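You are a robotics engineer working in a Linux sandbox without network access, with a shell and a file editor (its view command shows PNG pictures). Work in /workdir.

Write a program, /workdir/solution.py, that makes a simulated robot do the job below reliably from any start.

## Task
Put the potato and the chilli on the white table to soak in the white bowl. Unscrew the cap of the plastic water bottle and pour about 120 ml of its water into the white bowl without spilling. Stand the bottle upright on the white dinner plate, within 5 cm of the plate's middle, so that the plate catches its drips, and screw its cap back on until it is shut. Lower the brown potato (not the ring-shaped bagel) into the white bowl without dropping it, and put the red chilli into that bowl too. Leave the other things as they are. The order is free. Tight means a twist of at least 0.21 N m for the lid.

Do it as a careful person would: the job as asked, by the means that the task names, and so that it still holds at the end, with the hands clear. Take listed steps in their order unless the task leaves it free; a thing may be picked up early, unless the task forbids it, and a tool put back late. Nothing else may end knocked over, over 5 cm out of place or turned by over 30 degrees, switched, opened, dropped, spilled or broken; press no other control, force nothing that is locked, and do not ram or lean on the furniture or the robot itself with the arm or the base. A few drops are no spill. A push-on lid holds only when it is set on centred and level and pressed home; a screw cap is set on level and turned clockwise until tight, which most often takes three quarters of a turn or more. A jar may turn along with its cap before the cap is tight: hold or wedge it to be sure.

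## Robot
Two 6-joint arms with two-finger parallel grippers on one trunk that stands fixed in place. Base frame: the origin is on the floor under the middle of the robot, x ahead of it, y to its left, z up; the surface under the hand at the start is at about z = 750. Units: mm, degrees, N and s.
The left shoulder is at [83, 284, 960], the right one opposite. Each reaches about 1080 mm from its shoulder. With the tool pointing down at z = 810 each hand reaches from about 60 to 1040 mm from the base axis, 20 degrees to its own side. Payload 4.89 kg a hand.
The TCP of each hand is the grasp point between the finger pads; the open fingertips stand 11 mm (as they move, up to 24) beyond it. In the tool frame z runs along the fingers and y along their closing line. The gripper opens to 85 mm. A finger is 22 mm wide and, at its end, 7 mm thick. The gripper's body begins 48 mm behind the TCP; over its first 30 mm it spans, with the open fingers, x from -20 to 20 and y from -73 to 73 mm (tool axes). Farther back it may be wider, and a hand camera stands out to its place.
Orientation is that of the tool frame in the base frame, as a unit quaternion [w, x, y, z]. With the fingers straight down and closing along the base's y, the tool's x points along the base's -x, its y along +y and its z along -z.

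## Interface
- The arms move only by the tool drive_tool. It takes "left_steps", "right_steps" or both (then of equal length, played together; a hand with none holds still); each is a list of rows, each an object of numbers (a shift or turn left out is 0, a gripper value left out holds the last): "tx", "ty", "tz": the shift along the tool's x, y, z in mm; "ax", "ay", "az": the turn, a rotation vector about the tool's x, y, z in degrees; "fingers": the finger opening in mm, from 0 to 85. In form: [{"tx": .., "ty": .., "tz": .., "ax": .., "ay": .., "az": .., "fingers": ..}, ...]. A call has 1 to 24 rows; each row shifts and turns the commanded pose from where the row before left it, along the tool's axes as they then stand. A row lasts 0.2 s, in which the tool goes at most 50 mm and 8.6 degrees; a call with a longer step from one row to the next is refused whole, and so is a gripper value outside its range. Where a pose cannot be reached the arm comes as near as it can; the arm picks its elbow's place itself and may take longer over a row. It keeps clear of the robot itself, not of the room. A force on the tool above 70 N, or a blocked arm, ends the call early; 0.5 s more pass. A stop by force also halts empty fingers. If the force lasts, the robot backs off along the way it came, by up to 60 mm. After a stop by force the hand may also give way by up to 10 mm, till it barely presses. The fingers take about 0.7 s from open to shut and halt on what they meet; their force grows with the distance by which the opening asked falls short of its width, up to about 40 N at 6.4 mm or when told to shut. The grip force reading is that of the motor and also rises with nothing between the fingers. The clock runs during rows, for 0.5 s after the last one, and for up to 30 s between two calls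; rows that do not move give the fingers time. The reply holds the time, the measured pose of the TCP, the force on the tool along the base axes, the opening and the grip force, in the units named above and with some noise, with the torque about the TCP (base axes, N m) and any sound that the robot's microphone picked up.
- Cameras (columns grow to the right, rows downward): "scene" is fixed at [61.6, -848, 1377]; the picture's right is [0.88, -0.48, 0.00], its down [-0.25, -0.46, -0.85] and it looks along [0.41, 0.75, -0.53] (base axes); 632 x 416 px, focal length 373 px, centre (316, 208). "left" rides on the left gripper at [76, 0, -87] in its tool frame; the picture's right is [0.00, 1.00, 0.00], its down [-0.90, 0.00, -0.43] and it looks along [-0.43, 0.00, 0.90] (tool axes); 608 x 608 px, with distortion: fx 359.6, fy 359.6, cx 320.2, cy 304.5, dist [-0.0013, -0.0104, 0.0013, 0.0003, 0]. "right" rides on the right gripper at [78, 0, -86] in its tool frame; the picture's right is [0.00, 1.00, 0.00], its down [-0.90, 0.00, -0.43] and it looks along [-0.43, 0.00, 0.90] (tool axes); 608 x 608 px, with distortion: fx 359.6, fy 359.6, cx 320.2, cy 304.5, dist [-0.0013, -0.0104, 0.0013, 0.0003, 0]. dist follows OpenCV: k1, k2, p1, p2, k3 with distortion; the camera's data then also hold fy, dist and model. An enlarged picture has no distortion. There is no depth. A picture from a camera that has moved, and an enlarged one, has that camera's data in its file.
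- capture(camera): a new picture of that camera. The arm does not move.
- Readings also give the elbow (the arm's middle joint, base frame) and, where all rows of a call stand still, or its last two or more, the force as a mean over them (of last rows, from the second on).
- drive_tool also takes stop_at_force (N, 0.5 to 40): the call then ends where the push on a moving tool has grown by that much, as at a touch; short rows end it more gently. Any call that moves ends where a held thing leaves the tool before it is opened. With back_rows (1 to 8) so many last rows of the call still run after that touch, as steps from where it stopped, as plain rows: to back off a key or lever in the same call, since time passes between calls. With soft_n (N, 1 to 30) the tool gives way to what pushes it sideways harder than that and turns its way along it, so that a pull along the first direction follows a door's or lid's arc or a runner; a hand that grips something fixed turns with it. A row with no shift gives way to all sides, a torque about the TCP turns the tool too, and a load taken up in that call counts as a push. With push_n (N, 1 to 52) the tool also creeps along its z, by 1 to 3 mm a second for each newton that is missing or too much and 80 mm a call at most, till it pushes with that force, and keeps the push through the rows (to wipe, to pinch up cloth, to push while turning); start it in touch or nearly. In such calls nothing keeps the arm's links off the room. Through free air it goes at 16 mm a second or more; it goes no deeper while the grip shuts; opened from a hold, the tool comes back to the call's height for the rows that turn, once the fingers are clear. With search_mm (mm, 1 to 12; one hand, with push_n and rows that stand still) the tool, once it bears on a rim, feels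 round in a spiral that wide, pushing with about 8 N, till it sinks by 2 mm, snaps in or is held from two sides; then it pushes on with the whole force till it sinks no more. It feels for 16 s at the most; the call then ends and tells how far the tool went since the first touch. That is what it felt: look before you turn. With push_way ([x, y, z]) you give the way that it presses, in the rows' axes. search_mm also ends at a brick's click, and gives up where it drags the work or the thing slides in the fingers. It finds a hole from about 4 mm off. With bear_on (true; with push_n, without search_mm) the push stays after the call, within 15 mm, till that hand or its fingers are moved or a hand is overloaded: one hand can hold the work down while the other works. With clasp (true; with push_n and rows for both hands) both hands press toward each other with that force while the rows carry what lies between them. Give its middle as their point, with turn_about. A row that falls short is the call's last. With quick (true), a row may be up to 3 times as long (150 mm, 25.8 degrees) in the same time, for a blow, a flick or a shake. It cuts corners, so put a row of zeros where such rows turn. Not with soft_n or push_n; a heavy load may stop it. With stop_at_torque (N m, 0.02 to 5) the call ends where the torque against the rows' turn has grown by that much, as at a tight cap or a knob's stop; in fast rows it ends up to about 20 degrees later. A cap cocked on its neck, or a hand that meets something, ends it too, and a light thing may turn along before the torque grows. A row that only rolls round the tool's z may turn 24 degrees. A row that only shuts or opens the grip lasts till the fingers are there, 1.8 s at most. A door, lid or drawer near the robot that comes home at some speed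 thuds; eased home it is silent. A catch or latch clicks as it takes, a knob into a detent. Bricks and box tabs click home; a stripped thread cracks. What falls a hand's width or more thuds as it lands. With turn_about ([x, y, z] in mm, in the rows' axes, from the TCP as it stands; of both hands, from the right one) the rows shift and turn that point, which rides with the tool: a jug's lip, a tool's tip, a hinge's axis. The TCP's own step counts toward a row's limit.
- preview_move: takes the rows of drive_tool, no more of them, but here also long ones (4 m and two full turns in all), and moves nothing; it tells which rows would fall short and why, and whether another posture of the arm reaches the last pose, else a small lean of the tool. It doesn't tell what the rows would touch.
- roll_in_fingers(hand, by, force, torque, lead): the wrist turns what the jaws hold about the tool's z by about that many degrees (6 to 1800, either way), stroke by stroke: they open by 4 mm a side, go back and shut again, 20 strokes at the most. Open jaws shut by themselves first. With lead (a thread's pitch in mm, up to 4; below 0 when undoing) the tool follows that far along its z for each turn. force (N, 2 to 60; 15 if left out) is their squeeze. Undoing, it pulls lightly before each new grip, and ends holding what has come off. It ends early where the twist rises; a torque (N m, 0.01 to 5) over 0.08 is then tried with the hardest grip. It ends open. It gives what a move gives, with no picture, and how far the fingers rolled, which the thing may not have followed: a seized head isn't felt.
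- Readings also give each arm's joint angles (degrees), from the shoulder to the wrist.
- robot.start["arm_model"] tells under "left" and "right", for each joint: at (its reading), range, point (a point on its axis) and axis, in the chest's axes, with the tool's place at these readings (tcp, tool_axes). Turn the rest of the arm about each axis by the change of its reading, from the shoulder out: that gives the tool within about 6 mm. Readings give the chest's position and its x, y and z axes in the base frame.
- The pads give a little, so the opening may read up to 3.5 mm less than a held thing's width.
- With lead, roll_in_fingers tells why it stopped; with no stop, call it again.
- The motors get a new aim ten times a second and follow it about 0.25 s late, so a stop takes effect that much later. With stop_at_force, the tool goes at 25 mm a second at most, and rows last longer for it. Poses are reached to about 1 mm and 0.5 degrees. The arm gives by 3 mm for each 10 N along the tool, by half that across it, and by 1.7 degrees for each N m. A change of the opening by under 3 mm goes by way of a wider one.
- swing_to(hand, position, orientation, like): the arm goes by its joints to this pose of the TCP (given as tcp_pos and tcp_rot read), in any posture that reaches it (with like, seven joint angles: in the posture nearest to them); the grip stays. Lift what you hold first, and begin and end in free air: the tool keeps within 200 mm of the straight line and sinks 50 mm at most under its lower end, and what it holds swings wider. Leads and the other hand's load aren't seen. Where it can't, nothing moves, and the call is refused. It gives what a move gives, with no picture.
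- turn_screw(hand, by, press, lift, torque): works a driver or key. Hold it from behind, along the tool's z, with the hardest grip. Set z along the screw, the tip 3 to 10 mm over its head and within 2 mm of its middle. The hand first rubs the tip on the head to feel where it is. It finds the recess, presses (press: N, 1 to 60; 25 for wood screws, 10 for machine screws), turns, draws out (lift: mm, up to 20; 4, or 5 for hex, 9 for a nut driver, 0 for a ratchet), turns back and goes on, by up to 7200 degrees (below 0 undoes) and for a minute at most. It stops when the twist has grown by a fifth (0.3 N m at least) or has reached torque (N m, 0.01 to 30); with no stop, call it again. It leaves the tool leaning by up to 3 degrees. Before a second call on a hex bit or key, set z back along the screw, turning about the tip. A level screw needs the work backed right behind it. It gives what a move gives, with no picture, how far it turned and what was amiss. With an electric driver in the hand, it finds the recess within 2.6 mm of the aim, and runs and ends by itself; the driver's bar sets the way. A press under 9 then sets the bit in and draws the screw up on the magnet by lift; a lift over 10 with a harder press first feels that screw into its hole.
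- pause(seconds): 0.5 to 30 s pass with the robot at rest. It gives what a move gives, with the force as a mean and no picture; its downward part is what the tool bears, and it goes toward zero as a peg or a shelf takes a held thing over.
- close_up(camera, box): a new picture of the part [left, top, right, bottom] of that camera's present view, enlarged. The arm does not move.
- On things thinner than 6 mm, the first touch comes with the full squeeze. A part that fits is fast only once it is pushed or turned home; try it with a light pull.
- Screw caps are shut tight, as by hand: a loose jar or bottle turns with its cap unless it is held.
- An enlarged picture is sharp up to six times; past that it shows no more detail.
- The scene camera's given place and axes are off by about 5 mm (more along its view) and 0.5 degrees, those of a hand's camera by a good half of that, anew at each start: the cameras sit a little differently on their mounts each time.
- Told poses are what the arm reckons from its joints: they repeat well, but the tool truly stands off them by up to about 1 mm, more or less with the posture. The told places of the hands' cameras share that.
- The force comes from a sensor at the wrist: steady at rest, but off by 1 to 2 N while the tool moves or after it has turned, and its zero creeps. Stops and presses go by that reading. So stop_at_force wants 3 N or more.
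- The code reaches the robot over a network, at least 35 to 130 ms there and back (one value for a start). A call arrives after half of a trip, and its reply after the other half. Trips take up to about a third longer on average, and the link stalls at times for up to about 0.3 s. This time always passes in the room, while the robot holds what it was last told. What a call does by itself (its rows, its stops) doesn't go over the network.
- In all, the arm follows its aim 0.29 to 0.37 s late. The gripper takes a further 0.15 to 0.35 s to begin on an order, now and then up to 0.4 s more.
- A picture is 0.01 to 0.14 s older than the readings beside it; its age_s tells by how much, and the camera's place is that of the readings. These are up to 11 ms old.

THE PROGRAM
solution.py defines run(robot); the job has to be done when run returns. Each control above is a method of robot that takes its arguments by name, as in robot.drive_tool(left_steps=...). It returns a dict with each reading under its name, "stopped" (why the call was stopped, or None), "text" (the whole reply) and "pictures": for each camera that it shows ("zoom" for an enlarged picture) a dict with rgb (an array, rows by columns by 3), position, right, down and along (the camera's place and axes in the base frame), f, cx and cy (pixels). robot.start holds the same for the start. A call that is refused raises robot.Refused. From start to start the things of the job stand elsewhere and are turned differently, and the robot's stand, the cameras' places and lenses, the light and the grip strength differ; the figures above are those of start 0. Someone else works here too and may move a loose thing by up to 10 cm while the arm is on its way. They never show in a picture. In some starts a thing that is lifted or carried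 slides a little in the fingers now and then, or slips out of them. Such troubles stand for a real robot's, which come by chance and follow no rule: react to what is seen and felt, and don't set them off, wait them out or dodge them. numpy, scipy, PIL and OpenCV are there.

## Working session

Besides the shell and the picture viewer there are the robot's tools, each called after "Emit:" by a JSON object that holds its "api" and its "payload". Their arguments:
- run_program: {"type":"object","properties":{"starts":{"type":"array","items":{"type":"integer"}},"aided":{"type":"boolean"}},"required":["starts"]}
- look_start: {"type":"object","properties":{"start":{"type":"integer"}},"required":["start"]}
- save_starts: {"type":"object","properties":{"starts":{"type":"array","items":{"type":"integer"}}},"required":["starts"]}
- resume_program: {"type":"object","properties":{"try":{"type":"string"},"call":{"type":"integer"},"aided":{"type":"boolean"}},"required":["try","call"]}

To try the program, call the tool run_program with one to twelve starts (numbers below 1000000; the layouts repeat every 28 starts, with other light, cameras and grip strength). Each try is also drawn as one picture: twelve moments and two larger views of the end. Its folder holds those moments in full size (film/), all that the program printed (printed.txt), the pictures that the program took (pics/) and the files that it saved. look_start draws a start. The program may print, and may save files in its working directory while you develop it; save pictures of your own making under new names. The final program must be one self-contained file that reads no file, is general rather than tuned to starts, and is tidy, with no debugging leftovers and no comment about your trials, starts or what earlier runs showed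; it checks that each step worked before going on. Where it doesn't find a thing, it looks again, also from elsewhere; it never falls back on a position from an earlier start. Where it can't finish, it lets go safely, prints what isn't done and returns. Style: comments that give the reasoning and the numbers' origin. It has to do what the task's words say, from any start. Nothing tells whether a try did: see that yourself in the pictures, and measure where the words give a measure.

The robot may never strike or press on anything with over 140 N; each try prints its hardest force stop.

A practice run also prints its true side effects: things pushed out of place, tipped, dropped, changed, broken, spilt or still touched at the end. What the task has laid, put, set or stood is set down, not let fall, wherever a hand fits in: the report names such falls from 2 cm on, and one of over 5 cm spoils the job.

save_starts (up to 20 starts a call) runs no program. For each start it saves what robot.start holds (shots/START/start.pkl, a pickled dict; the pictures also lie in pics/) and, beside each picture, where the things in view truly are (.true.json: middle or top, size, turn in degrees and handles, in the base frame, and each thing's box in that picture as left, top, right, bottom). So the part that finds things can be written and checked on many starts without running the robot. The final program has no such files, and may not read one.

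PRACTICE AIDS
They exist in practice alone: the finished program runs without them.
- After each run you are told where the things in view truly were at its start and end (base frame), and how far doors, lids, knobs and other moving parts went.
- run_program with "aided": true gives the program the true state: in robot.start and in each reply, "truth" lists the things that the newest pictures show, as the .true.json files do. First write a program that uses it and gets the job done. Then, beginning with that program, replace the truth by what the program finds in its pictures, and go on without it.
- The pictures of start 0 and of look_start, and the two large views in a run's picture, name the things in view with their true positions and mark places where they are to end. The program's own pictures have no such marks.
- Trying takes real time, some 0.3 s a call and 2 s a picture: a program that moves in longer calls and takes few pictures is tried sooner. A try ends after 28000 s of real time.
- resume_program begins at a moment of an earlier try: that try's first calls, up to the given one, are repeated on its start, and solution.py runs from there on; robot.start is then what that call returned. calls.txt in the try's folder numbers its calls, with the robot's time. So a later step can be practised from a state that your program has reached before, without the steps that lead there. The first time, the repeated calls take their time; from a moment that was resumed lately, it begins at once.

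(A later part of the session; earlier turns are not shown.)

```bash
cd /workdir/dev && cat src/7_work.py src/9_veg.py
```

```text
# ---------------------------------------------------------------------------------------------
# Two arms at one table: getting somewhere, and finding things
# ---------------------------------------------------------------------------------------------
# Places (x, y to the hand's own side, height) and leans from which the hands survey the table.
# The first round covers all that is within reach; the others look from elsewhere.
SURVEY = (((400, 250, 570, 0), (720, 250, 550, 8)),
          ((300, 480, 540, -5), (650, 520, 520, 15), (800, 80, 470, 20)),
          ((550, 60, 450, 5), (330, 130, 450, -10), (520, 380, 430, 5)))


class Workplace:
    def __init__(self, robot):
        self.link = Link(robot)
        self.arms = [Arm(self.link, side) for side in SIDES]
        self.table = Table()
        self.plan = Planner(self.table)

    def partner(self, arm):
        return self.arms[1 - self.arms.index(arm)]

    def body(self, arm, postures=None):
        """Balls over the arm as it stands, or over all that it sweeps in these postures."""
        return np.concatenate([self.plan.body(arm.side, each.joints, arm.width, arm.load)[0]
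                               for each in postures or [arm.posture]])

    def route(self, arm, goal, others):
        return self.plan.route(arm.side, arm.posture, goal, opening=arm.width, load=arm.load, others=others)

    def travel(self, arm, route):
        up, across, down = ([each.pose for each in leg] for leg in route)
        # At 150 mm/s the water stays well below the neck.
        pace = dict(step=30.0, spin=6.0) if arm.holds == "bottle" else {}
        if wrist_of(route[0][0].joints) == wrist_of(route[2][0].joints):
            stopped = arm.follow(up + across + down, **pace)
        else:
            stopped = arm.follow(up, **pace) or arm.swing(route[2][0]) or arm.follow(down, **pace)
        if stopped or np.linalg.norm(arm.pose.point - down[-1].point) > 8:
            raise Trouble(f"the {arm.side} arm did not get through: {stopped or 'it fell short'}")

    def go(self, arm, goal, then=()):
        """Bring the arm to a posture. The other one first makes way for that and what follows."""
        partner = self.partner(arm)
        fixed = partner.holds == "bottle"
        for detour in (False, True):
            if detour:                                               # go round by a waiting place
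                self.park(arm, self.body(partner), goal if fixed else None)
            route = None
            if fixed or gap(self.body(arm, [goal, *then]), self.body(partner)) > 40:
                route = self.route(arm, goal, self.body(partner))
            if not (route or fixed):
                route = self.route(arm, goal, None)
                if route and not self.park(partner, self.body(arm, [*itertools.chain(*route), *then])):
                    route = None
            if route:
                self.travel(arm, route)
                return
        raise Trouble(f"there is no free way for the {arm.side} arm")

    def go_to_any(self, arm, choices):
        """Go to the cheapest of these postures to which there is a way; tells if there was one."""
        others = self.body(self.partner(arm))
        for choice in sorted(choices, key=arm.effort):
            route = self.route(arm, choice.postures[0], others)
            if route:
                self.travel(arm, route)
                return True
        return False

    def park(self, arm, others, toward=None):
        """Go to a waiting place clear of the others (balls), with a way on toward a posture."""
        surroundings = dict(opening=arm.width, load=arm.load, others=others)
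        parks = [park for park in self.plan.parks(arm.side, **surroundings)
                 if toward is None or self.plan.route(arm.side, park.postures[0], toward, **surroundings)]
        return self.go_to_any(arm, parks)

    def clear_hands(self):
        """Bring both hands to waiting places, the upper one first."""
        for arm in sorted(self.arms, key=lambda arm: -arm.pose.point[2]):
            self.park(arm, self.body(self.partner(arm)))

    def photo(self, arm, picture=None, past_partner=True):
        """A picture from that hand. With past_partner, what the other arm may hide is left out."""
        picture = picture or self.link.call("capture", camera=arm.side)["pictures"][arm.side]
        in_the_way = list(self.body(self.partner(arm))) if past_partner else []
        if arm.holds != "bottle":
            in_the_way += list(placed(arm.load, arm.pose))
        return Photo(picture, arm.pose, arm.width, arm.mount_error, in_the_way)

    def locate(self, name, photos, grid):
        """Note where the pictures show a thing; tells whether they do."""
        places = self.table.places
        if name == "plate":
            found = find_rim(photos, grid, PLATE_RADIUS, PLATE_HEIGHT)
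        elif name == "bowl":                                         # the plate's well is as wide as the bowl
            found = find_rim(photos, grid, BOWL_RADIUS, BOWL_HEIGHT,
                             (places["plate"], 120) if "plate" in places else None)
        elif name == "bottle":
            found = find_by_colour(photos, grid, "cap")
        else:
            found = ("bowl" in places and find_in_bowl(photos, places["bowl"], name)
                     or find_by_colour(photos, grid, name))
        if found:
            self.table.put(name, found.place, None if name not in SIZES else
                           vegetable_balls(name, found.footprint, self.table.floor(found.place)))
        return found is not None

    def survey_round(self, spots):
        """Pictures by each arm from these spots. An arm that is busy with a load stays where it is."""
        photos = {arm: [] for arm in self.arms if arm.holds in (None, "cap")}
        for (x, y, height, lean), arm in itertools.product(spots, photos):
            goal = posture(arm.side, Pose(MIRROR[arm.side] @ above((x, -y), height), pointing_down(0, lean)), 1)
            others = self.body(self.partner(arm))
            if len(photos) == 2:
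                self.go(arm, goal)
            elif gap(self.body(arm, [goal]), others) < 40 or not self.go_to_any(arm, [Choice(0, [goal])]):
                continue
            photos[arm].append(self.photo(arm))
        return photos

    def first_survey(self):
        """Find the cameras' true places, the things of the job and the clutter."""
        start = {arm: self.photo(arm, self.link.robot.start["pictures"][arm.side]) for arm in self.arms}
        photos = []
        for arm, taken in self.survey_round(SURVEY[0]).items():
            taken.append(start[arm])
            arm.mount_error = mount_error(taken)
            for photo in taken:
                photo.origin = photo.origin + arm.mount_error @ photo.axes
            photos += taken
        missing = [name for name in ("plate", "bowl", "bottle", "potato", "chilli")
                   if not self.locate(name, photos, Grid.workspace(2.0))]
        grid = Grid.workspace(8.0)
        self.table.cells = grid.places[find_table(photos, grid)]
        self.table.set_clutter(find_clutter(photos, self.table.cells, self.table.known_balls()))
        self.search(missing, SURVEY[1:])

    def search(self, names, rounds=SURVEY):
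        """Look over the whole table until these things are found; tells whether they were."""
        for spots in rounds:
            if names:
                photos = list(itertools.chain(*self.survey_round(spots).values()))
                names = [name for name in names
                         if not (photos and self.locate(name, photos, Grid.workspace(2.0)))]
        return not names

    def place_of(self, name):
        if name not in self.table.places and not self.search([name]):
            raise Trouble(f"the {name} was not found")
        return self.table.places[name]

    def watch(self, arm, place, radius, past=None, not_from=()):
        """Bring the arm to where it sees a place, clear of the other one in these postures."""
        views = self.plan.viewpoints(arm.side, place, radius, arm.width, arm.load,
                                     self.body(self.partner(arm), past))
        return self.go_to_any(arm, [view for view in views if all(
            np.linalg.norm(view.postures[0].pose.point - point) > 100 for point in not_from)])

    def look_again(self, arm, name, past=None):
        """Take a fresh look at a thing; returns how far it lies from where it was thought to be."""
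        before, tried = self.place_of(name), []
        radius = PLATE_RADIUS if name == "plate" else BOWL_RADIUS
        while len(tried) < 3 and self.watch(arm, before, radius, past, tried):
            if self.locate(name, [self.photo(arm)], Grid.around(before, radius + 150, 1.5)):
                return apart(before, self.table.places[name])
            tried.append(arm.pose.point)
        if not self.search([name]):
            raise Trouble(f"the {name} is no longer to be seen")
        return apart(before, self.table.places[name])


# ---------------------------------------------------------------------------------------------
# The potato and the chilli
# ---------------------------------------------------------------------------------------------
class VegetableJob:
    def __init__(self, work, name):
        self.work, self.table, self.plan, self.name = work, work.table, work.plan, name
        self.grip = None

    def undone(self):
        return f"putting the {self.name} into the bowl"

    def do(self):
        for _ in range(5):
            arm = next((arm for arm in self.work.arms if arm.holds == self.name), None)
            if arm is None:
                self.work.place_of("bowl")
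                self.work.place_of(self.name)
                if self.table.in_bowl(self.name):
                    return
                arm, self.grip = self.choose_grip()
            try:
                if arm.holds or self.pick(arm):
                    self.lay(arm)
            except Slipped:
                self.table.remove(self.name)
                arm.shift(30 * UP, step=15)
        raise Trouble("it kept getting away")

    def load_at(self, pose):
        """The lying thing's balls in the frame of a tool at that pose."""
        balls = self.table.balls[self.name]
        return np.column_stack([(balls[:, :3] - pose.point) @ pose.axes, balls[:, 3]])

    def choose_grip(self):
        """The cheapest grip with which the thing can also be laid into the bowl."""
        options = [(arm, grip) for arm in self.work.arms if not arm.holds
                   for grip in self.plan.vegetable_grips(arm.side, self.name)]
        for arm, grip in sorted(options, key=lambda option: option[0].effort(option[1])):
            at = grip.postures[-1].pose
            if any(self.plan.bowl_drops(arm.side, self.name, self.load_at(at), SIZES[self.name][1], at.axes)):
                return arm, grip
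        raise Trouble(f"no hand reaches the {self.name} and the bowl")

    def pick(self, arm):
        """Look from close by, and take the thing if it is still there; tells whether it is held."""
        before = self.table.places[self.name]
        self.work.go(arm, self.grip.postures[0], then=self.grip.postures)
        if not self.work.locate(self.name, [self.work.photo(arm)], Grid.around(before, 190, 1.0)):
            self.work.look_again(arm, self.name)
            return False
        grip = cheapest(self.plan.vegetable_grips(arm.side, self.name), key=arm.effort)
        if (grip is None or apart(before, self.table.places[self.name]) > 25
                or angle_between(grip.postures[0].pose.axes, arm.aim.axes) > 40):
            return False
        self.grip = grip
        hover, near, at = (each.pose for each in grip.postures)
        arm.follow([between(hover, near, 0.3), near], step=25, fingers=grip.detail)
        arm.follow([at], step=5, stop_at_force=6)
        load, width = self.load_at(arm.pose), SIZES[self.name][1]
        if abs(arm.grip(0) - width) < 0.2 * width + 8:
            arm.take(self.name, load)
            self.table.remove(self.name)
            arm.shift(20 * UP, step=8)
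            arm.follow([hover], step=25)
            return True
        arm.let_go(grip.detail)
        arm.follow([hover], step=25)
        return False

    def lay(self, arm):
        """Lower the thing until it touches in the bowl, let go, and see whether it lies there."""
        axes_at_grip = self.grip.postures[-1].pose.axes
        for _ in range(4):
            drop = cheapest(self.plan.bowl_drops(arm.side, self.name, arm.load, arm.width, axes_at_grip),
                            key=arm.effort)
            if drop is None:
                raise Trouble("the bowl is out of reach")
            self.work.go(arm, drop.postures[0], then=drop.postures)
            before = self.table.places["bowl"]
            if self.work.look_again(self.work.partner(arm), "bowl", past=drop.postures) < 10:
                break
        else:
            raise Trouble("the bowl does not stay in one place")
        over, down = (shifted(each.pose, np.append(self.table.places["bowl"] - before, 0))
                      for each in drop.postures)
        arm.follow([over, shifted(down, 35 * UP)], step=20)
        for force in (3, 6):                                         # a light touch high up may be only noise
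            if arm.pose.point[2] > down.point[2] + 8:
                arm.follow([shifted(down, -3 * UP)], step=2.5, stop_at_force=force)
        arm.let_go(arm.width + RELEASE)
        arm.shift(40 * UP, step=10)
        arm.follow([shifted(over, 30 * UP)], step=25)
        arm.grip(OPEN)
        self.work.locate(self.name, [self.work.photo(arm)], Grid.around(down.point, 190, 1.0))

    def give_up(self):
        """Lay a thing that is still held back where it was taken."""
        for arm in self.work.arms:
            if arm.holds == self.name:
                self.work.go(arm, self.grip.postures[0], then=self.grip.postures)
                arm.follow([self.grip.postures[-1].pose], step=5, stop_at_force=4)
                arm.let_go(self.grip.detail)
                arm.follow([self.grip.postures[0].pose], step=25)


def attempt(step):
    """Take a step; returns the Trouble that ended it, or None."""
    try:
        step()
    except Trouble as trouble:
        return trouble
    return None


def run(robot):
    work = Workplace(robot)
    trouble = attempt(work.first_survey)
    if trouble:
        print(f"Nothing is done: {trouble}.")
        return
    for job in (WaterJob(work), VegetableJob(work, "potato"), VegetableJob(work, "chilli")):
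        # A job goes on from wherever it got to, so it is worth taking up again.
        trouble = attempt(job.do) and attempt(job.do) and attempt(job.do)
        if trouble:
            attempt(job.give_up)
            print(f"Not done: {job.undone()} ({trouble}).")
    attempt(work.clear_hands)
```

```bash
cd /workdir/dev && cat src/8_water.py
```

```text
# ---------------------------------------------------------------------------------------------
# The water
# ---------------------------------------------------------------------------------------------
HELD_CAP = np.array([(*(9 * way[:2]), 16, 9) for way in circle(8)])                 # tool frame
RING_IN_HAND = np.array([RING_HEIGHT - GRIP_HEIGHT, 0.0, 0.0])
THREAD_PITCH = 3.0
TIGHT = 0.40                               # N m: well over the 0.21 asked, and less than the holder resists
POUR_TOLERANCE = 8.0
POUR_RATE, POUR_HOLD = 2.5, 3.0            # degrees/s and s: the stream stays under 25 ml/s


class WaterJob:
    def __init__(self, work):
        self.work, self.table, self.plan = work, work.table, work.plan
        self.holder = self.capper = None
        self.ring = RING_IN_HAND           # where the holder's camera last saw the seal ring
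        self.foot = None                   # the height at which the held bottle stands, if it does
        self.origin = None                 # where it was taken from
        self.over_ring = np.zeros(3)       # from the ring, as the holder sees it, to the capper's TCP
        self.shut_gap = None
        self.full = None                   # the ml in the bottle before the pour
        self.poured = 0.0
        self.shut = True
        self.on_plate = False

    def undone(self):
        return ", ".join(what for what, done in (
            (f"pouring the water ({self.poured:.0f} ml are in the bowl)", self.enough_poured),
            ("shutting the bottle", self.shut), ("standing it on the plate", self.on_plate)) if not done)

    @property
    def enough_poured(self):
        return self.poured > POUR_ML - POUR_TOLERANCE

    def do(self):
        """The cap is taken off and put on at the same spot, so that the arms' errors cancel."""
        if self.holder is None or not self.holder.holds:
            self.take_bottle()
        if not self.enough_poured:
            if self.shut:
                self.stand_bottle(for_cap=True)
                self.unscrew()
            self.pour()
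        self.put_away()

    def put_away(self):
        if not self.shut:
            self.stand_bottle(for_cap=True)
            self.screw_on()
        if not self.on_plate:
            self.stand_bottle(for_cap=False)
        self.release_bottle()

    def give_up(self):
        """Leave the bottle standing, shut and on the plate if that can be, and the cap beside it."""
        if self.holder is None:
            return
        if self.holder.holds and attempt(self.put_away) and self.holder.holds:
            if not self.on_plate and attempt(partial(self.stand_bottle, for_cap=False)):
                self.work.go(self.holder, self.grip.postures[-1])
                self.set_bottle_down(self.grip.postures[3].pose)
            self.release_bottle()
        if self.capper.holds:
            plate = self.table.places["plate"]
            spot = above(plate + 105 * heading(bearing(shoulder(self.capper.side)[:2] - plate))[:2], 80)
            self.work.go_to_any(self.capper, filter(None, (
                self.plan.rate(self.capper.side, [Pose(spot, pointing_down(yaw))], 1, 10, opening=45)
                for yaw in range(0, 360, 30))))
            if apart(self.capper.pose.point, spot) < 10:
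                self.capper.shift(-60 * UP, step=3, stop_at_force=3)
                self.capper.let_go(45)

    def choose_hands(self):
        for name in ("plate", "bowl", "bottle"):
            self.work.place_of(name)
        plans = [(arm, self.plan.holder_plan(arm.side, wrist)) for arm in self.work.arms for wrist in (-1, 1)]
        plans = [(arm, grip) for arm, grip in plans if grip]
        if not plans:
            raise Trouble("no hand reaches the bottle, the bowl and the plate")
        self.holder, self.grip = min(plans, key=lambda plan: plan[1].cost + 0.2 * plan[0].effort(plan[1]))
        self.capper = self.work.partner(self.holder)

    def see_standing_bottle(self):
        """Note where the holder's camera sees the bottle; returns how far that is from the plan."""
        ring, pose = find_ring(self.work.photo(self.holder)), self.holder.pose
        if ring is None:
            return None
        self.table.put("bottle", pose.point + pose.axes @ ring)
        return apart(self.table.places["bottle"], self.grip.postures[3].pose.point)

    def take_bottle(self):
        for _ in range(6):
            self.choose_hands()
            holder = self.holder
            self.work.go(holder, self.grip.postures[1], then=self.grip.postures)
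            off = self.see_standing_bottle()
            # The open fingers pass the bottle with 10 mm to spare, so look once more just before.
            for short in (45.0, 0.0):
                if off is not None and off < 15:
                    at = Pose(np.append(self.table.places["bottle"], holder.aim.point[2]), holder.aim.axes)
                    holder.follow([backed_off(at, 45), backed_off(at, short)], step=14)
                    off = self.see_standing_bottle()
            if off is not None and apart(self.table.places["bottle"], holder.pose.point) < 7:
                self.origin = self.table.places["bottle"]
                self.close_on_bottle(self.table.floor(self.origin))
                return
            holder.follow([self.grip.postures[1].pose], step=20)
            if off is None:
                self.work.look_again(self.capper, "bottle")
        raise Trouble("the bottle could not be taken")

    def close_on_bottle(self, foot):
        if not 55 < self.holder.grip(0) < 70:
            self.holder.let_go()
            raise Trouble("the fingers did not shut on the bottle")
        self.holder.take("bottle", HELD_BOTTLE)
        self.table.remove("bottle")
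        self.foot = foot

    def see_held_bottle(self):
        """Note how the bottle sits in the hand, in case it has slid; returns the picture."""
        photo = self.work.photo(self.holder)
        ring = find_ring(photo)
        if ring is not None and np.linalg.norm(ring - RING_IN_HAND) < 30:
            self.ring = ring
        return photo

    def stand_bottle(self, for_cap):
        """Stand the bottle on the plate, or where both hands reach if the cap is to be worked."""
        holder = self.holder
        for _ in range(4):
            stands = (self.plan.cap_stands(holder.side, holder.wrist, self.origin) if for_cap
                      else self.plan.plate_stands(holder.side, holder.wrist))
            stand = cheapest(stands, key=holder.effort)
            if stand is None:
                raise Trouble("there is no place within reach to stand the bottle")
            over, down = stand.postures[:2]
            self.foot, self.on_plate = None, False
            self.work.go(holder, over, then=[down])
            plate, spot = self.table.places["plate"], down.pose
            if self.table.floor(spot.point) > 0:
                if self.work.look_again(self.capper, "plate", past=[over, down]) > 12:
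                    continue
            self.set_bottle_down(spot)
            return
        raise Trouble("the plate does not stay in one place")

    def set_bottle_down(self, spot):
        """Lower the bottle until it stands, and take it anew, so that it is upright in the hand."""
        holder = self.holder
        self.see_held_bottle()
        sunk = max(RING_IN_HAND[0] - self.ring[0], 0)
        holder.follow([shifted(spot, (6 + sunk) * UP)], step=20)
        if not holder.follow([shifted(spot, -8 * UP)], step=1.2, stop_at_force=4):
            raise Trouble("the bottle did not come to stand")
        holder.let_go(76)
        holder.follow([spot], step=5)
        self.see_held_bottle()
        if abs(self.ring[2]) > 2:
            holder.shift(self.ring[2] * spot.axes[:, 2], step=5)
        self.close_on_bottle(self.table.floor(spot.point))
        self.see_held_bottle()
        self.on_plate = apart(holder.pose.point, self.table.places["plate"]) < 42

    def release_bottle(self):
        holder = self.holder
        self.table.put("bottle", holder.pose.point)
        holder.let_go()
        self.foot = None
        holder.follow([backed_off(holder.aim, STAND_OFF)], step=20)
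        self.work.clear_hands()

    def bring_capper(self, roll):
        """Bring the capper over the standing bottle; returns the point at which it grips the cap."""
        pose = self.holder.pose
        point = above(pose.point + pose.axes @ self.ring, self.foot + CAP_GRIP) + self.over_ring
        hover = self.plan.cap_posture(self.capper.side, point + CAP_HOVER * UP, roll)
        if hover is None:
            raise Trouble("the second hand does not reach the cap")
        self.work.go(self.capper, hover)
        return point

    def unscrew(self):
        capper = self.capper
        self.shut_gap = find_cap_gap(self.see_held_bottle(), self.ring)
        told = point = self.bring_capper(0)
        for rise in (30, 0):
            middle = find_cap_top(self.work.photo(capper, past_partner=False), point, self.foot)
            if middle is not None and apart(middle, point) < 10:
                point = np.append(middle, point[2])
            capper.follow([Pose(point + rise * UP, capper.aim.axes)], step=15, fingers=50)
        for _ in range(3):
            reply = capper.roll(by=-720, force=40, torque=1.5, lead=-THREAD_PITCH)
            if "come off" in (reply["stopped"] or ""):
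                break
        else:
            raise Trouble(f"the cap did not come off: {reply['stopped']}")
        # The two arms disagree by a mm or two. Here the cap is right over the neck: note by how much.
        self.over_ring = (capper.pose.point - told) * (1, 1, 0)
        capper.take("cap", HELD_CAP)
        self.shut = False
        capper.follow([shifted(capper.aim, 15 * UP)], step=4)
        capper.follow([shifted(capper.aim, 50 * UP)], step=20)
        if find_cap_gap(self.see_held_bottle(), self.ring) < self.shut_gap + 2:
            raise Trouble("the cap is still on the bottle")

    def water_left(self):
        """The ml in the bottle, which is upright in the hand."""
        for _ in range(3):
            photo, pose = self.see_held_bottle(), self.holder.pose
            foot = pose.point + pose.axes[:, 0] * (self.ring[0] - RING_HEIGHT)
            level = find_water_level(photo, Pose(foot, pose.axes[:, [1, 2, 0]]))
            if level is not None:
                return water_volume(level)
            self.work.link.call("pause", seconds=1)                  # let the surface settle
        raise Trouble("the water's level is not to be seen")

    def pour(self):
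        """Pour, measure and top up. What a pour fell short by tells how far the tilt is off."""
        left, extra = self.water_left(), 0.0
        self.full = self.full or left
        self.poured = self.full - left
        for _ in range(5):
            if self.enough_poured:
                return
            # A call holds still for 0.5 s after its last row, and the arm is 0.3 s late.
            needed = partial(tilt_that_pours, left, rate=POUR_RATE, hold=POUR_HOLD + 0.8)
            tilt = needed(POUR_ML - self.poured) + extra
            if self.tip(self.get_ready_to_pour(), tilt_that_keeps(left) - 4, tilt):
                before, left = left, self.water_left()
                self.poured = self.full - left
                extra = min(tilt - needed(max(before - left, 1)), extra + 3)
        raise Trouble("the water does not run")

    @property
    def mouth(self):
        return self.ring + (MOUTH_HEIGHT - RING_HEIGHT, 0, 0)

    def get_ready_to_pour(self):
        """Bring the upright bottle beside the bowl, and the capper to where it watches the bowl."""
        for _ in range(4):
            choice = cheapest(self.plan.pours(self.holder.side, self.holder.wrist, self.mouth),
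                              key=self.holder.effort)
            if choice is None:
                raise Trouble("there is no room to pour")
            self.foot, self.on_plate = None, False
            self.work.go(self.holder, choice.postures[0], then=choice.postures)
            if self.work.look_again(self.capper, "bowl", past=choice.postures) < 8:
                return choice.detail
        raise Trouble("the bowl does not stay in one place")

    def tip(self, pour, dry_tilt, tilt):
        """Tip briskly while no water runs yet, then slowly about the lip, and come back."""
        holder, bowl = self.holder, self.table.places["bowl"]
        self.see_held_bottle()
        lead_in = pour_lead_in(pour, bowl, dry_tilt - 6, self.mouth)
        stopped = holder.follow(lead_in, step=25, spin=5)
        self.see_held_bottle()
        self.work.locate("bowl", [self.work.photo(self.capper)], Grid.around(bowl, 220, 2.0))
        ready = not stopped and apart(bowl, self.table.places["bowl"]) < 10
        if ready:
            stopped = (holder.follow([pour_pose(pour, bowl, dry_tilt, self.mouth)], step=5, spin=1.5)
                       or holder.follow([pour_pose(pour, bowl, tilt, self.mouth)], spin=0.2 * POUR_RATE))
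            if not stopped:
                self.work.link.call("pause", seconds=POUR_HOLD)
        holder.follow(lead_in[::-1], step=25, spin=5)
        return ready

    def screw_on(self):
        capper = self.capper
        for _ in range(4):
            point = self.bring_capper(CAP_WIND)
            self.seat_cap(Pose(point, capper.aim.axes))
            if self.start_thread():
                break
            capper.shift(30 * UP, step=8)
        else:
            raise Trouble("the cap did not take the thread")
        capper.take(None, NOTHING)
        for _ in range(3):
            reply = capper.roll(by=540, force=30, torque=TIGHT, lead=THREAD_PITCH)
            if "torque" in (reply["stopped"] or ""):
                break
        else:
            raise Trouble(f"the cap did not get tight: {reply['stopped']}")
        capper.shift(CAP_HOVER * UP, step=25, fingers=OPEN)
        if find_cap_gap(self.see_held_bottle(), self.ring) > self.shut_gap + 1.2:
            print("the cap is tight, but not down on the neck")
        self.shut = True

    def seat_cap(self, shut):
        """Lower the cap onto the neck. On the thread's start it is 3 to 6 mm above its shut
        place; on the neck's rim it is 9 mm above it, and has to be felt into place."""
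        capper = self.capper
        capper.follow([shifted(shut, 40 * UP), shifted(shut, 15 * UP)], step=15)
        capper.follow([shifted(shut, -3 * UP)], step=1, stop_at_force=4)
        if capper.pose.point[2] > shut.point[2] + 6.5:
            capper.drive([{}, {}], push_n=6, search_mm=5)

    def start_thread(self):
        """Give the seated cap most of a turn without letting go; tells whether it then holds."""
        capper = self.capper
        capper.drive([{"az": 10}] * 22, push_n=6, stop_at_torque=0.8)
        seated = capper.aim
        if not capper.shift(8 * UP, step=1, stop_at_force=5):
            return False
        capper.follow([seated], step=2)
        return True
```

```bash
cd /workdir/dev && ls && cat common.py devlog.py mock.py st.py sh.py lg.sh vegonly.py; ls /workdir /workdir/runs 2>/dev/null | head -100
```

```text
build.sh
common.py
devlog.py
e1.py
e2.py
e3.py
e4.py
lg.sh
lib0.py
mock.py
sh.py
sheet.py
sol.py
src
st.py
t1.py
t2.py
t3.py
t4.py
t5.py
t6.py
vegonly.py
import json,pickle,numpy as np,cv2,glob,os
def truth(s):
    T={}
    for c in ('scene','left','right'):
        for t in json.load(open(f'/workdir/shots/{s}/pics/000_{c}.true.json'))['things']:
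            e=T.setdefault(t['name'],dict(t)); e['box_'+c]=t.get('box')
    return T
def start(s): return pickle.load(open(f'/workdir/shots/{s}/start.pkl','rb'))
def save(n,im): cv2.imwrite('/workdir/view/'+n,im[...,::-1] if im.ndim==3 else im)
def sheet(ims,cols):
    h=max(i.shape[0] for i in ims); w=max(i.shape[1] for i in ims)
    rows=(len(ims)+cols-1)//cols
    o=np.zeros((rows*h,cols*w,3),np.uint8)
    for k,i in enumerate(ims):
        if i.ndim==2: i=np.dstack([i]*3)
        o[k//cols*h:k//cols*h+i.shape[0],k%cols*w:k%cols*w+i.shape[1]]=i
    return o
def loadpic(f):
    p=json.load(open(f[:-4]+'.json')); p={k:(np.array(v) if isinstance(v,list) else v) for k,v in p.items()}
    p['rgb']=cv2.imread(f)[...,::-1].copy(); p['file']=f; return p
def pics(run,pat='*'): return [loadpic(f) for f in sorted(glob.glob(f'/workdir/runs/{run}/pics/{pat}.png'))]
def photo_of(S,p,side,s,opening=85.2,err=(0,0,0)):
    """rebuild a Photo (with tool pose) from a saved picture"""
    from scipy.spatial.transform import Rotation
    d=start(s) if os.path.exists(f'/workdir/shots/{s}') else start(0)
    p0=d['pictures'][side]; q=d[side+'_tcp_rot']; R=Rotation.from_quat([*q[1:],q[0]]).as_matrix()
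    A0=np.array([p0['right'],p0['down'],p0['along']]); A=np.array([p['right'],p['down'],p['along']])
    Q=A.T@A0
    return S.Photo(p,S.Pose(p['position']+Q@(d[side+'_tcp_pos']-p0['position']),Q@R),opening,err)
def survey(S,s,run='005'):
    out=[];E={}
    for side in ('left','right'):
        P=pics(f'{run}_start{s}','*'+side)[:3]
        E[side]=S.mount_error([photo_of(S,p,side,s) for p in P])
        out+=[photo_of(S,p,side,s,err=E[side]) for p in P]
    return out,E
np.set_printoptions(precision=1,suppress=True,linewidth=170)
def rundir(run): return sorted(glob.glob(f'/workdir/runs/{run}'))[0]
def files(run):
    d=rundir(run); m=pickle.load(open(d+'/meta.pkl','rb'))
    fs=[f for f in sorted(glob.glob(d+'/pics/*.png'),key=lambda f:int(os.path.basename(f).split('_')[0])) if not os.path.basename(f).startswith('000') and f.endswith(('left.png','right.png'))]
    ks=[k for k in m['photos'] if k[0]]
    return {k[0]:(f,m['photos'][k]) for k,f in zip(ks,fs)},m
def rp(S,run,n,way=True,err=None):
    f,(pose,op,e,w)=files(run)[0][n]
    return S.Photo(loadpic(f),S.Pose(*pose),op,e if err is None else err,w if way is True else way)
def loglines(run): return open(rundir(run)+'/log.txt').read().split('\n')
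def before(run,word):
    """numbers of the captures that precede log lines with that word"""
    out=[];n=None
    for l in loglines(run):
        l=l.strip()
        if ' captu ' in l: n=int(l.split()[0][1:])
        if word in l: out.append(n)
    return out


# ======== development logging (not part of the final program)
import time as _time, pickle as _pickle, traceback as _tb, functools as _ft
np.set_printoptions(precision=1, suppress=True, linewidth=200)
_L = dict(n=0, depth=0, t0=_time.time(), photos={}, truth={}, lines=[])
def _log(*a):
    with open('log.txt', 'a') as f: print(' ' * _L['depth'] + ' '.join(map(str, a)), file=f)
def _short(x):
    if isinstance(x, Sighting): return f'{x.place} {x.score:.2f}'
    if isinstance(x, Choice): return f'Choice({x.cost:.0f} {_short(x.postures[-1].pose)} {x.detail})'
    if isinstance(x, Posture): return _short(x.pose)
    if isinstance(x, Pose): return f'{x.point} z{np.round(x.axes[:,2]*100).astype(int)} y{bearing(x.axes[:,1]):.0f}'
    if isinstance(x, Arm): return x.side
    if isinstance(x, (float, np.floating)): return f'{x:.1f}'
    if isinstance(x, np.ndarray): return str(x) if x.size < 7 else '.'
    if isinstance(x, tuple) and len(x) < 4: return '(' + ', '.join(map(_short, x)) + ')'
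    if x is None or isinstance(x, (bool, int, str, np.bool_)): return str(x)
    return '.'
_call = Link.call
def _logged(self, control, **k):
    r = _call(self, control, **k); _L['n'] += 1; R = self.readings
    h = k.get('hand') or k.get('camera') or ('left' if 'left_steps' in k else 'right' if 'right_steps' in k else _L.get('h', 'left')); _L['h'] = h
    rows = k.get(h + '_steps') or []
    opt = {a: b for a, b in k.items() if not a.endswith('steps') and a not in ('hand', 'camera', 'position', 'orientation', 'like')}
    s = f"#{_L['n']} {control[:5]} {h[0]}{len(rows) or ''} t{R['clock']:.0f} w{_time.time()-_L['t0']:.0f}"
    if control != 'capture' and h != 'scene':
        s += f" p{np.array(R[h+'_tcp_pos'])} F{np.array(R[h+'_ft_force'])} g{R[h+'_grip_width']}/{R[h+'_finger_force']} {opt or ''}"
        if r.get('stopped'): s += ' STOP ' + r['stopped'][:150]
        if control == 'roll_in_fingers' or 'search_mm' in k: s += ' ' + str([l for l in r['text'].split('\n') if not l.startswith(('left', 'right', 'chest', 'clock', 'stopped'))])
        else: s += ''.join(' TXT ' + l for l in r['text'].split('\n') if l and not l.startswith(('left_', 'right_', 'left joints', 'right joints', 'chest', 'clock', 'stopped')))
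    for t in r.get('truth') or []:
        if control == 'capture' and t['name'] in ('still water bottle', 'cereal bowl', 'dinner plate', 'potato', 'chilli', 'lid'):
            v = np.array([*t['centre'], t.get('tilt', 0)]); old = _L['truth'].get(t['name'])
            if old is None or abs(old - v).max() > 1.5: _L['truth'][t['name']] = v; s += f" [{t['name'].split()[-1]} {' '.join(f'{q:.0f}' for q in v)} y{t['yaw']:.0f}]"
    _log(s); return r
Link.call = _logged
def _wrap(f, name, enter):
    @_ft.wraps(f)
    def g(*a, **k):
        if enter: _log('>', name, *[s for s in map(_short, a) if s != '.']); _L['depth'] += 1
        try: r = f(*a, **k)
        except Exception as e: _log('!!', name, repr(e)); raise
        finally: _L['depth'] -= enter
        if not enter or _short(r) not in ('None', '.'): _log('=', name, *([x for x in a if isinstance(x, str)] if not enter else []), _short(r))
        return r
    return g
for _n in ('mount_error', 'find_cap_top', 'find_cap_gap', 'find_in_bowl', 'find_ring', 'find_water_level', 'find_held_cap', 'share_seen'):
    if _n in globals(): globals()[_n] = _wrap(globals()[_n], _n, False)
Workplace_locate = Workplace.locate
def _locate(self, name, *a, **k):
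    r = Workplace_locate(self, name, *a, **k); _log('= locate', name, self.table.places[name] if r else None); return r
Workplace.locate = _locate
for _c in [c for c in list(globals().values()) if isinstance(c, type) and (c is Workplace or c.__name__.endswith(('Job', 'Hand')))]:
    for _n, _f in list(vars(_c).items()):
        if type(_f).__name__ == 'function' and _n not in ('__init__', 'partner', 'body', 'route', 'travel', 'photo', 'locate', 'place_of', 'load_at', 'undone', 'go_to_any', 'see_held_bottle', 'survey_round'):
            setattr(_c, _n, _wrap(_f, _n, True))
_photo = Workplace.photo
def _ph(self, arm, *a, **k):
    p = _photo(self, arm, *a, **k); _L['work'] = self
    _L['photos'][(_L['n'], arm.side)] = (tuple(p.pose), p.opening, arm.mount_error, np.array(p.in_the_way, np.float32)); return p
Workplace.photo = _ph
_run = run
def run(robot):
    _L['t0'] = _time.time()
    try: _run(robot)
    except Exception: print(_tb.format_exc()[-700:]); _log(_tb.format_exc())
    t = _L['work'].table
    _pickle.dump(dict(photos=_L['photos'], clutter=t.clutter.astype(np.float32), cells=t.cells.astype(np.float32)), open('meta.pkl', 'wb'))
    print(f"calls {_L['n']} wall {_time.time()-_L['t0']:.0f}", *[l.strip() for l in open('log.txt') if '= water_left' in l])
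"""kinematic stand-in for the robot: tests planning logic on all layouts"""
from common import *
import sol as S,time,sys,traceback
from t6 import world
from scipy.spatial.transform import Rotation
class Fake:
    class Refused(Exception): pass
    def __init__(s,n):
        s.start=start(n); s.t=0; s.P={}; s.J={}; s.W={'left':85,'right':85}; s.next={}; s.swings=0; s.mingap=1e9; s.T=world(n); s.warn=[]
        for h in S.SIDES:
            q=s.start[h+'_tcp_rot']; s.P[h]=S.Pose(np.array(s.start[h+'_tcp_pos']),Rotation.from_quat([*q[1:],q[0]]).as_matrix()); s.J[h]=S.solve_joints(h,s.P[h],1)
    def rep(s,stopped=None):
        o={'stopped':stopped,'text':'','clock':s.t}
        for h in S.SIDES:
            q=Rotation.from_matrix(s.P[h].axes).as_quat(); o[h+'_tcp_pos']=s.P[h].point; o[h+'_tcp_rot']=[q[3],*q[:3]]; o[h+'_joint angles']=np.insert(s.J[h],2,0); o[h+'_grip_width']=s.W[h]; o[h+'_ft_force']=[0,0,0]
        return o
    def drive_tool(s,left_steps=None,right_steps=None,**k):
        h='left' if left_steps else 'right'; rows=left_steps or right_steps; assert len(rows)<=24
        for i,r in enumerate(rows):
            d=np.array([r.get(a,0) for a in('tx','ty','tz')]); v=np.array([r.get(a,0) for a in('ax','ay','az')],float); p=s.P[h]
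            assert np.linalg.norm(d)<=50 and np.linalg.norm(v)<=(8.6 if d.any() or v[:2].any() else 24),(d,v)
            s.P[h]=S.Pose(p.point+p.axes@d,p.axes@Rotation.from_rotvec(v,degrees=True).as_matrix())
            j=S.solve_joints(h,s.P[h],S.wrist_of(s.J[h])); assert j is not None,('unreachable',h,s.J[h])
            assert abs(j-s.J[h]).max()<35,('jump',j,s.J[h]); s.J[h]=j; s.t+=.2
            s.mingap=min(s.mingap,S.gap(*[S.Planner.body(x,s.J[x],s.W[x])[0] for x in S.SIDES]))
            if 'fingers' in r: s.W[h]=r['fingers'] if r['fingers']>s.width else s.width
            if 'stop_at_force' in k and i>=len(rows)*0.7 and sys._getframe(4).f_code.co_name not in('pick','grasp') and sys._getframe(3).f_code.co_name not in('pick','grasp'): return s.rep('force')
        s.t+=.5; return s.rep()
    def swing_to(s,hand,position,orientation,like):
        q=orientation; s.P[hand]=S.Pose(np.array(position),Rotation.from_quat([*q[1:],q[0]]).as_matrix()); s.J[hand]=np.delete(like,2); s.t+=4; s.swings+=1
        if s.W[hand]<70 and s.width==63: s.warn.append('swing with load')
        return s.rep()
    def pause(s,seconds): s.t+=seconds; return s.rep()
    def roll_in_fingers(s,hand,by,**k):
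        s.W[hand]=31 if by<0 else 47; s.t+=20; return s.rep('it has come off its thread and is still held' if by<0 else 'the twist at the wrist rose to the torque asked for')
def go(n):
    R=Fake(n); T=R.T; R.width=63; w=S.Workplace(R); st={'lv':[124.2,85]}
    class Ph: pass
    def photo(arm,**k): p=Ph(); p.arm=arm; return p
    def locate(name,photos,grid):
        if name in S.SIZES and name not in w.table.places: w.table.put(name,T.places["bowl"],T.balls[name]+[*(T.places["bowl"]-T.places[name]),20,0]); return True
        w.table.put(name,T.places[name],T.balls.get(name)); return True
    w.photo=photo; w.locate=locate
    S.find_ring=lambda p: S.RING_IN_HAND if p.arm.holds else (S.above(T.places['bottle'],201)-p.arm.pose.point)@p.arm.pose.axes
    S.find_cap_gap=lambda p,r: 7 if any(a.holds=="cap" for a in w.arms) else 1.5; S.find_cap_top=lambda p,near,foot: near[:2]
    S.find_water_level=lambda p,b: st['lv'][0]
    tip=S.WaterJob.tip
    class WJ(S.WaterJob):
        def tip(s,*a): r=tip(s,*a); st['lv']=[85]; return r
    w.survey_round(S.SURVEY[0]); w.table.cells=T.cells; w.table.set_clutter(T.clutter)
    for k in T.places: locate(k,0,0) if k not in S.SIZES else w.table.put(k,T.places[k],T.balls[k])
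    t0=time.time(); o=f'{n:2d}'
    try:
        j=WJ(w); j.do(); o+=f' {j.holder.side} t={R.t:.0f} cpu {time.time()-t0:.0f}'; T.places['bottle']=w.table.places['bottle']
        for name,wd in (('potato',60),('chilli',18)):
            R.width=wd; S.VegetableJob(w,name).do(); o+=f' | t={R.t:.0f} cpu {time.time()-t0:.0f}'
    except Exception as e: o+=' FAIL '+repr(e)+' '+'>'.join(f.name for f in traceback.extract_tb(e.__traceback__))
    print(o,'swings',R.swings,f'gap {R.mingap:.0f}',set(R.warn) or '',flush=True)
for n in eval(sys.argv[1]): go(n)
import sys,re
from common import *
for d in sorted(glob.glob('/workdir/runs/'+sys.argv[1])):
    L=[re.sub(r'\[ +','[',re.sub(' +',' ',l.strip())) for l in open(d+'/log.txt')]; o=d.split('start')[1]
    if sys.argv[2]=='pour':
        w=[float(l.split()[-1]) for l in L if l.startswith('= water_left')]
        for i,l in enumerate(L):
            if l.startswith('> tip'): o+=' '+L[i+1].split()[2]+l[5:]+' '+' '.join(x[12:] for x in L[i:i+8] if 'find_ring' in x)+' '+str([x.split()[2][1:]+':'+x.split()[3] for x in L[i:i+14] if x[0]=='#' and 'captu' not in x]).replace("'",'')
        o+=f' => {[round(w[0]-x) for x in w[1:]]}'
    if sys.argv[2]=='steps':
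        import collections
        c=collections.Counter(l.split()[1] for l in L if l.startswith('>'))
        base=dict(choose_hands=1,stand_bottle=2,set_bottle_down=2,look_again=5,tip=1,seat_cap=1,pick=2,lay=2,search=1,do=3,unscrew=1,give_up=0)
        o+=' '+str({k:c[k] for k in base if c[k]!=base[k]})+(' search_mm'*sum('search_mm' in l for l in L))+' '+' '.join(re.findall(r"rolled: (-?\d+)",' '.join(L)))+' '+' | '.join(l[:90] for l in L if 'None' in l and 'find_in_bowl' not in l and l[0]=='=' or l.startswith('!!'))+' '.join(l.split()[0]+l[l.index('TXT'):][:80] for l in L if 'TXT' in l)+' '.join(l.split()[0]+l[l.index('STOP'):][:120] for l in L if 'STOP' in l and not re.search('as much as was asked|come off|twist at the wrist rose to|it sank',l))
    print(o)
# sh.py size cols run:ids|word[@x0,y0,x1,y1] ...
import sys
from common import *
size=int(sys.argv[1]); ims=[]
for a in sys.argv[3:]:
    a,_,box=a.partition('@'); runs,ids=a.split(':')
    for run in sorted(os.path.basename(d) for d in glob.glob('/workdir/runs/'+runs)):
        F=files(run)[0]
        if ids[0] in '0123456789': L=eval('['+ids+']')
        elif ids=='last': L=[max(F)]
        else:
            w,_,sl=ids.partition('#'); L=before(run,w); L=[L[i] for i in eval('['+sl+']') if -len(L)<=i<len(L)] if sl else L
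        for n in L:
            im=cv2.imread(F[n][0])[...,::-1]
            if box: x0,y0,x1,y1=eval(box); im=im[y0:y1,x0:x1]
            k=size/max(im.shape[:2]); im=cv2.resize(im,None,fx=k,fy=k,interpolation=cv2.INTER_AREA if k<1 else cv2.INTER_CUBIC).copy()
            cv2.putText(im,f"{run.split('start')[1]}#{n}",(3,16),0,0.55,(255,0,0),2); ims.append(im)
save('s.png',sheet(ims,int(sys.argv[2]))); print(len(ims))
#!/bin/bash
# compact log of a run
cat /workdir/runs/$1/log.txt | sed "s/the force on the tool changed by as much.*/FORCE/; s/stop_at_force/sf/; s/TXT [a-z]* joints allow.*//; s/stopped in row/row/; s/ ([a-z]* hand)//; s/\([^ ]\)  */\1 /g; s/\[ /[/g; s/^ *//" | grep -v "^> \(go\|watch\|park\|search (\|see_standing\|choose_\)\|= watch\|= park\|= see_st"
WaterJob.do = lambda self: None
/workdir:
dev
pics
runs
shots
solution.py
start0
view

/workdir/runs:
003_start14
004_start14
005_start0
005_start1
005_start10
005_start11
005_start2
005_start3
005_start4
005_start5
005_start6
005_start7
005_start8
005_start9
006_start14
007_start0
007_start14
007_start3
007_start9
008_start1
008_start10
008_start2
008_start4
008_start5
008_start6
008_start7
008_start8
009_start100
009_start101
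009_start102
009_start103
009_start104
009_start105
009_start106
009_start107
009_start108
009_start109
009_start110
009_start111
```

```bash
cd /workdir/dev && python sh.py 400 4 "009*:last" && python st.py '009*' pour && python st.py '009*' steps; cat t6.py
```

```text
12
100 l (-15, -1, 127.0) 75.4 87.0 [83.9 -0.9 0.1] [84.2 -0.8 5.5] [15:t111, 5:t113, 24:t118, 1:t120, :t123, 19:t128] => [128]
101 l (-15, -1, 127.0) 75.3 86.9 [84.5 -1.8 0.5] [84.8 -1.2 5.6] [15:t117, 6:t119, 24:t125, 1:t126, :t130, 19:t134] => [128]
102 l (-45, 1, 127.0) 75.4 87.0 [83.4 2. 0.5] [83.8 1.6 7.2] [15:t110, 6:t113, 24:t118, 1:t119, :t123, 19:t127] => [124]
103 l (-15, -1, 127.0) 75.5 87.0 [83.8 -0.2 -0.9] [83.2 -0.2 4.9] [16:t110, 5:t113, 24:t118, 1:t119, :t123, 19:t128] => [126]
104 l (-45, 1, 127.0) 75.4 86.9 [84.6 -2.1 -0.4] [84.7 -2.6 6.1] [15:t112, 5:t114, 24:t120, 1:t120, :t124, 19:t129] => [118]
105 r (30, 1, 127.0) 75.4 87.0 [85.1 0. 0.3] [85.7 -0.1 0.8] [15:t97, 5:t99, 24:t104, 1:t105, :t109, 19:t113] => [126]
106 r (60, 1, 127.0) 75.4 86.9 [83.2 1.3 0. ] [83.9 1.8 0.5] [16:t97, 5:t99, 24:t105, 1:t106, :t109, 19:t114] => [125]
107 l (-15, -1, 127.0) 75.4 87.0 [82.6 1.4 -0.1] [82.2 1.8 6.3] [15:t108, 5:t110, 24:t115, 1:t116, :t120, 19:t124] => [132]
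108 l (-15, -1, 127.0) 75.5 87.0 [85.4 0.2 -0.3] [85.6 0.3 4.1] [16:t110, 5:t113, 24:t118, 1:t119, :t123, 19:t128] => [132]
109 l (-15, -1, 127.0) 75.4 87.0 [82.9 -0.6 0.2] [82.6 -0.5 5.4] [15:t114, 5:t116, 24:t122, 1:t123, :t127, 19:t131] => [142]
110 l (-15, -1, 127.0) 75.5 87.1 [86.4 -0.3 -0.7] [86.3 -0.4 4.3] [16:t108, 5:t110, 24:t115, 1:t116, :t120, 19:t124] => [135]
111 l (-60, 1, 127.0) 75.4 86.9 [83.7 0.2 -0.3] [84.2 -0.6 6.2] [16:t103, 5:t105, 24:t111, 1:t112, :t115, 19:t120] => [129]
100 {} -330 38 
101 {'look_again': 7, 'pick': 4} search_mm -330 38 = locate potato None | = locate potato None
102 {} search_mm -330 39 
103 {} -330 38 
104 {} -330 39 
105 {'stand_bottle': 3, 'set_bottle_down': 3, 'look_again': 4} search_mm -330 38 
106 {'stand_bottle': 3, 'set_bottle_down': 3, 'look_again': 4} search_mm -330 38 = find_cap_top None
107 {} -330 39 
108 {'choose_hands': 2, 'do': 4} -330 37 !! park Trouble('swing_to was refused: it found no way there; nothing moved') | !! clear_hands Trouble('swing_to was refused: it found no way there; nothing moved') | !! release_bottle Trouble('swing_to was refused: it found no way there; nothing moved') | !! put_away Trouble('swing_to was refused: it found no way there; nothing moved') | !! do Trouble('swing_to was refused: it found no way there; nothing moved')
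109 {} -330 38 
110 {} -330 38 
111 {} search_mm -330 39 
from common import *
import sol as S,time,sys
# clutter in the table's frame (layout 14), moved with the plug
def world(s):
    T=truth(s); t=S.Table()
    plug={0:(646,388),1:(496,338),4:(696,288),17:(796,338),22:(746,388),24:(746,388)}.get(s) or T['wide usb plug']['centre'][:2]
    sg=-1 if s==9 else 1
    M=lambda x,y:np.array(plug)+sg*(np.array([x,y])-[746,388])
    C=[]
    for (x,y),r,h in (((910,143),55,60),((880,-60),18,35),((915,-70),18,35),((950,-60),18,35),((990,-30),18,35),((1019,-192),88,85),((900,-490),42,85),((990,-420),38,60),((1110,-400),45,110),((800,-520),20,35),((780,-580),14,25),((770,-690),55,30),((900,800),110,85),((1060,800),110,240)):
        C.append(S.revolved(((0,h),(r,h),(r,0)),8)+S.above(M(x,y),0))
    t.set_clutter(np.concatenate(C))
    g=S.Grid.workspace(8.0).places.reshape(-1,2); a,b=np.sort([M(430,-800),M(1210,1200)],0); t.cells=g[((g>a)&(g<b)).all(1)]
    for n,m in (('bowl','cereal bowl'),('plate','dinner plate'),('bottle','lid')): t.put(n,T[m]['centre'])
    u,v=np.meshgrid(np.arange(-50,50),np.arange(-35,35)); 
    for n,mask in (('potato',(u/42.5)**2+(v/30.5)**2<1),('chilli',(abs(u)<45)&(abs(v-u*u/130+8)<8))):
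        f=np.c_[u[mask],v[mask]]@S.turn('z',T[n]['yaw'])[:2,:2].T+T[n]['centre'][:2]
        t.put(n,f.mean(0),S.vegetable_balls(n,f))
    return t
if __name__=='__main__':
  for s in range(int(sys.argv[1]),28,2):
    t=world(s); P=S.Planner(t); t0=time.time(); o=f'{s:2d}'
    for side in S.SIDES:
        c=P.holder_plan(side)
        if c:
            st=S.cheapest(P.cap_stands(side,t.places['bottle'])); po=S.cheapest(P.pours(side,np.array([98,0,0.])))
            o+=f" | {side[0]} {c.cost:3.0f} grip {S.bearing(c.postures[0].pose.axes[:,2]):4.0f} q6 {c.postures[3].joints[4]:4.0f} st {S.apart(st.postures[0].pose.point,t.places['plate']):3.0f} {st.cost:2.0f} h {po.detail.height:.0f}"
        else: o+=f' | {side[0]} none {len(list(P.bottle_grips(side)))} {len(list(P.plate_stands(side)))}'
    t1=time.time()
    for n in ('chilli','potato'):
        cs=[(c,side) for side in S.SIDES for c in P.vegetable_grips(side,n)]
        if not cs: o+=' | none'; continue
        c,side=min(cs,key=lambda x:x[0].cost); o+=f" | {side[0]} {c.cost:.0f} tilt {np.degrees(np.arccos(-c.postures[0].pose.axes[2,2])):.0f}"
    print(o,f'| {t1-t0:.0f}s {time.time()-t1:.0f}s',flush=True)
```

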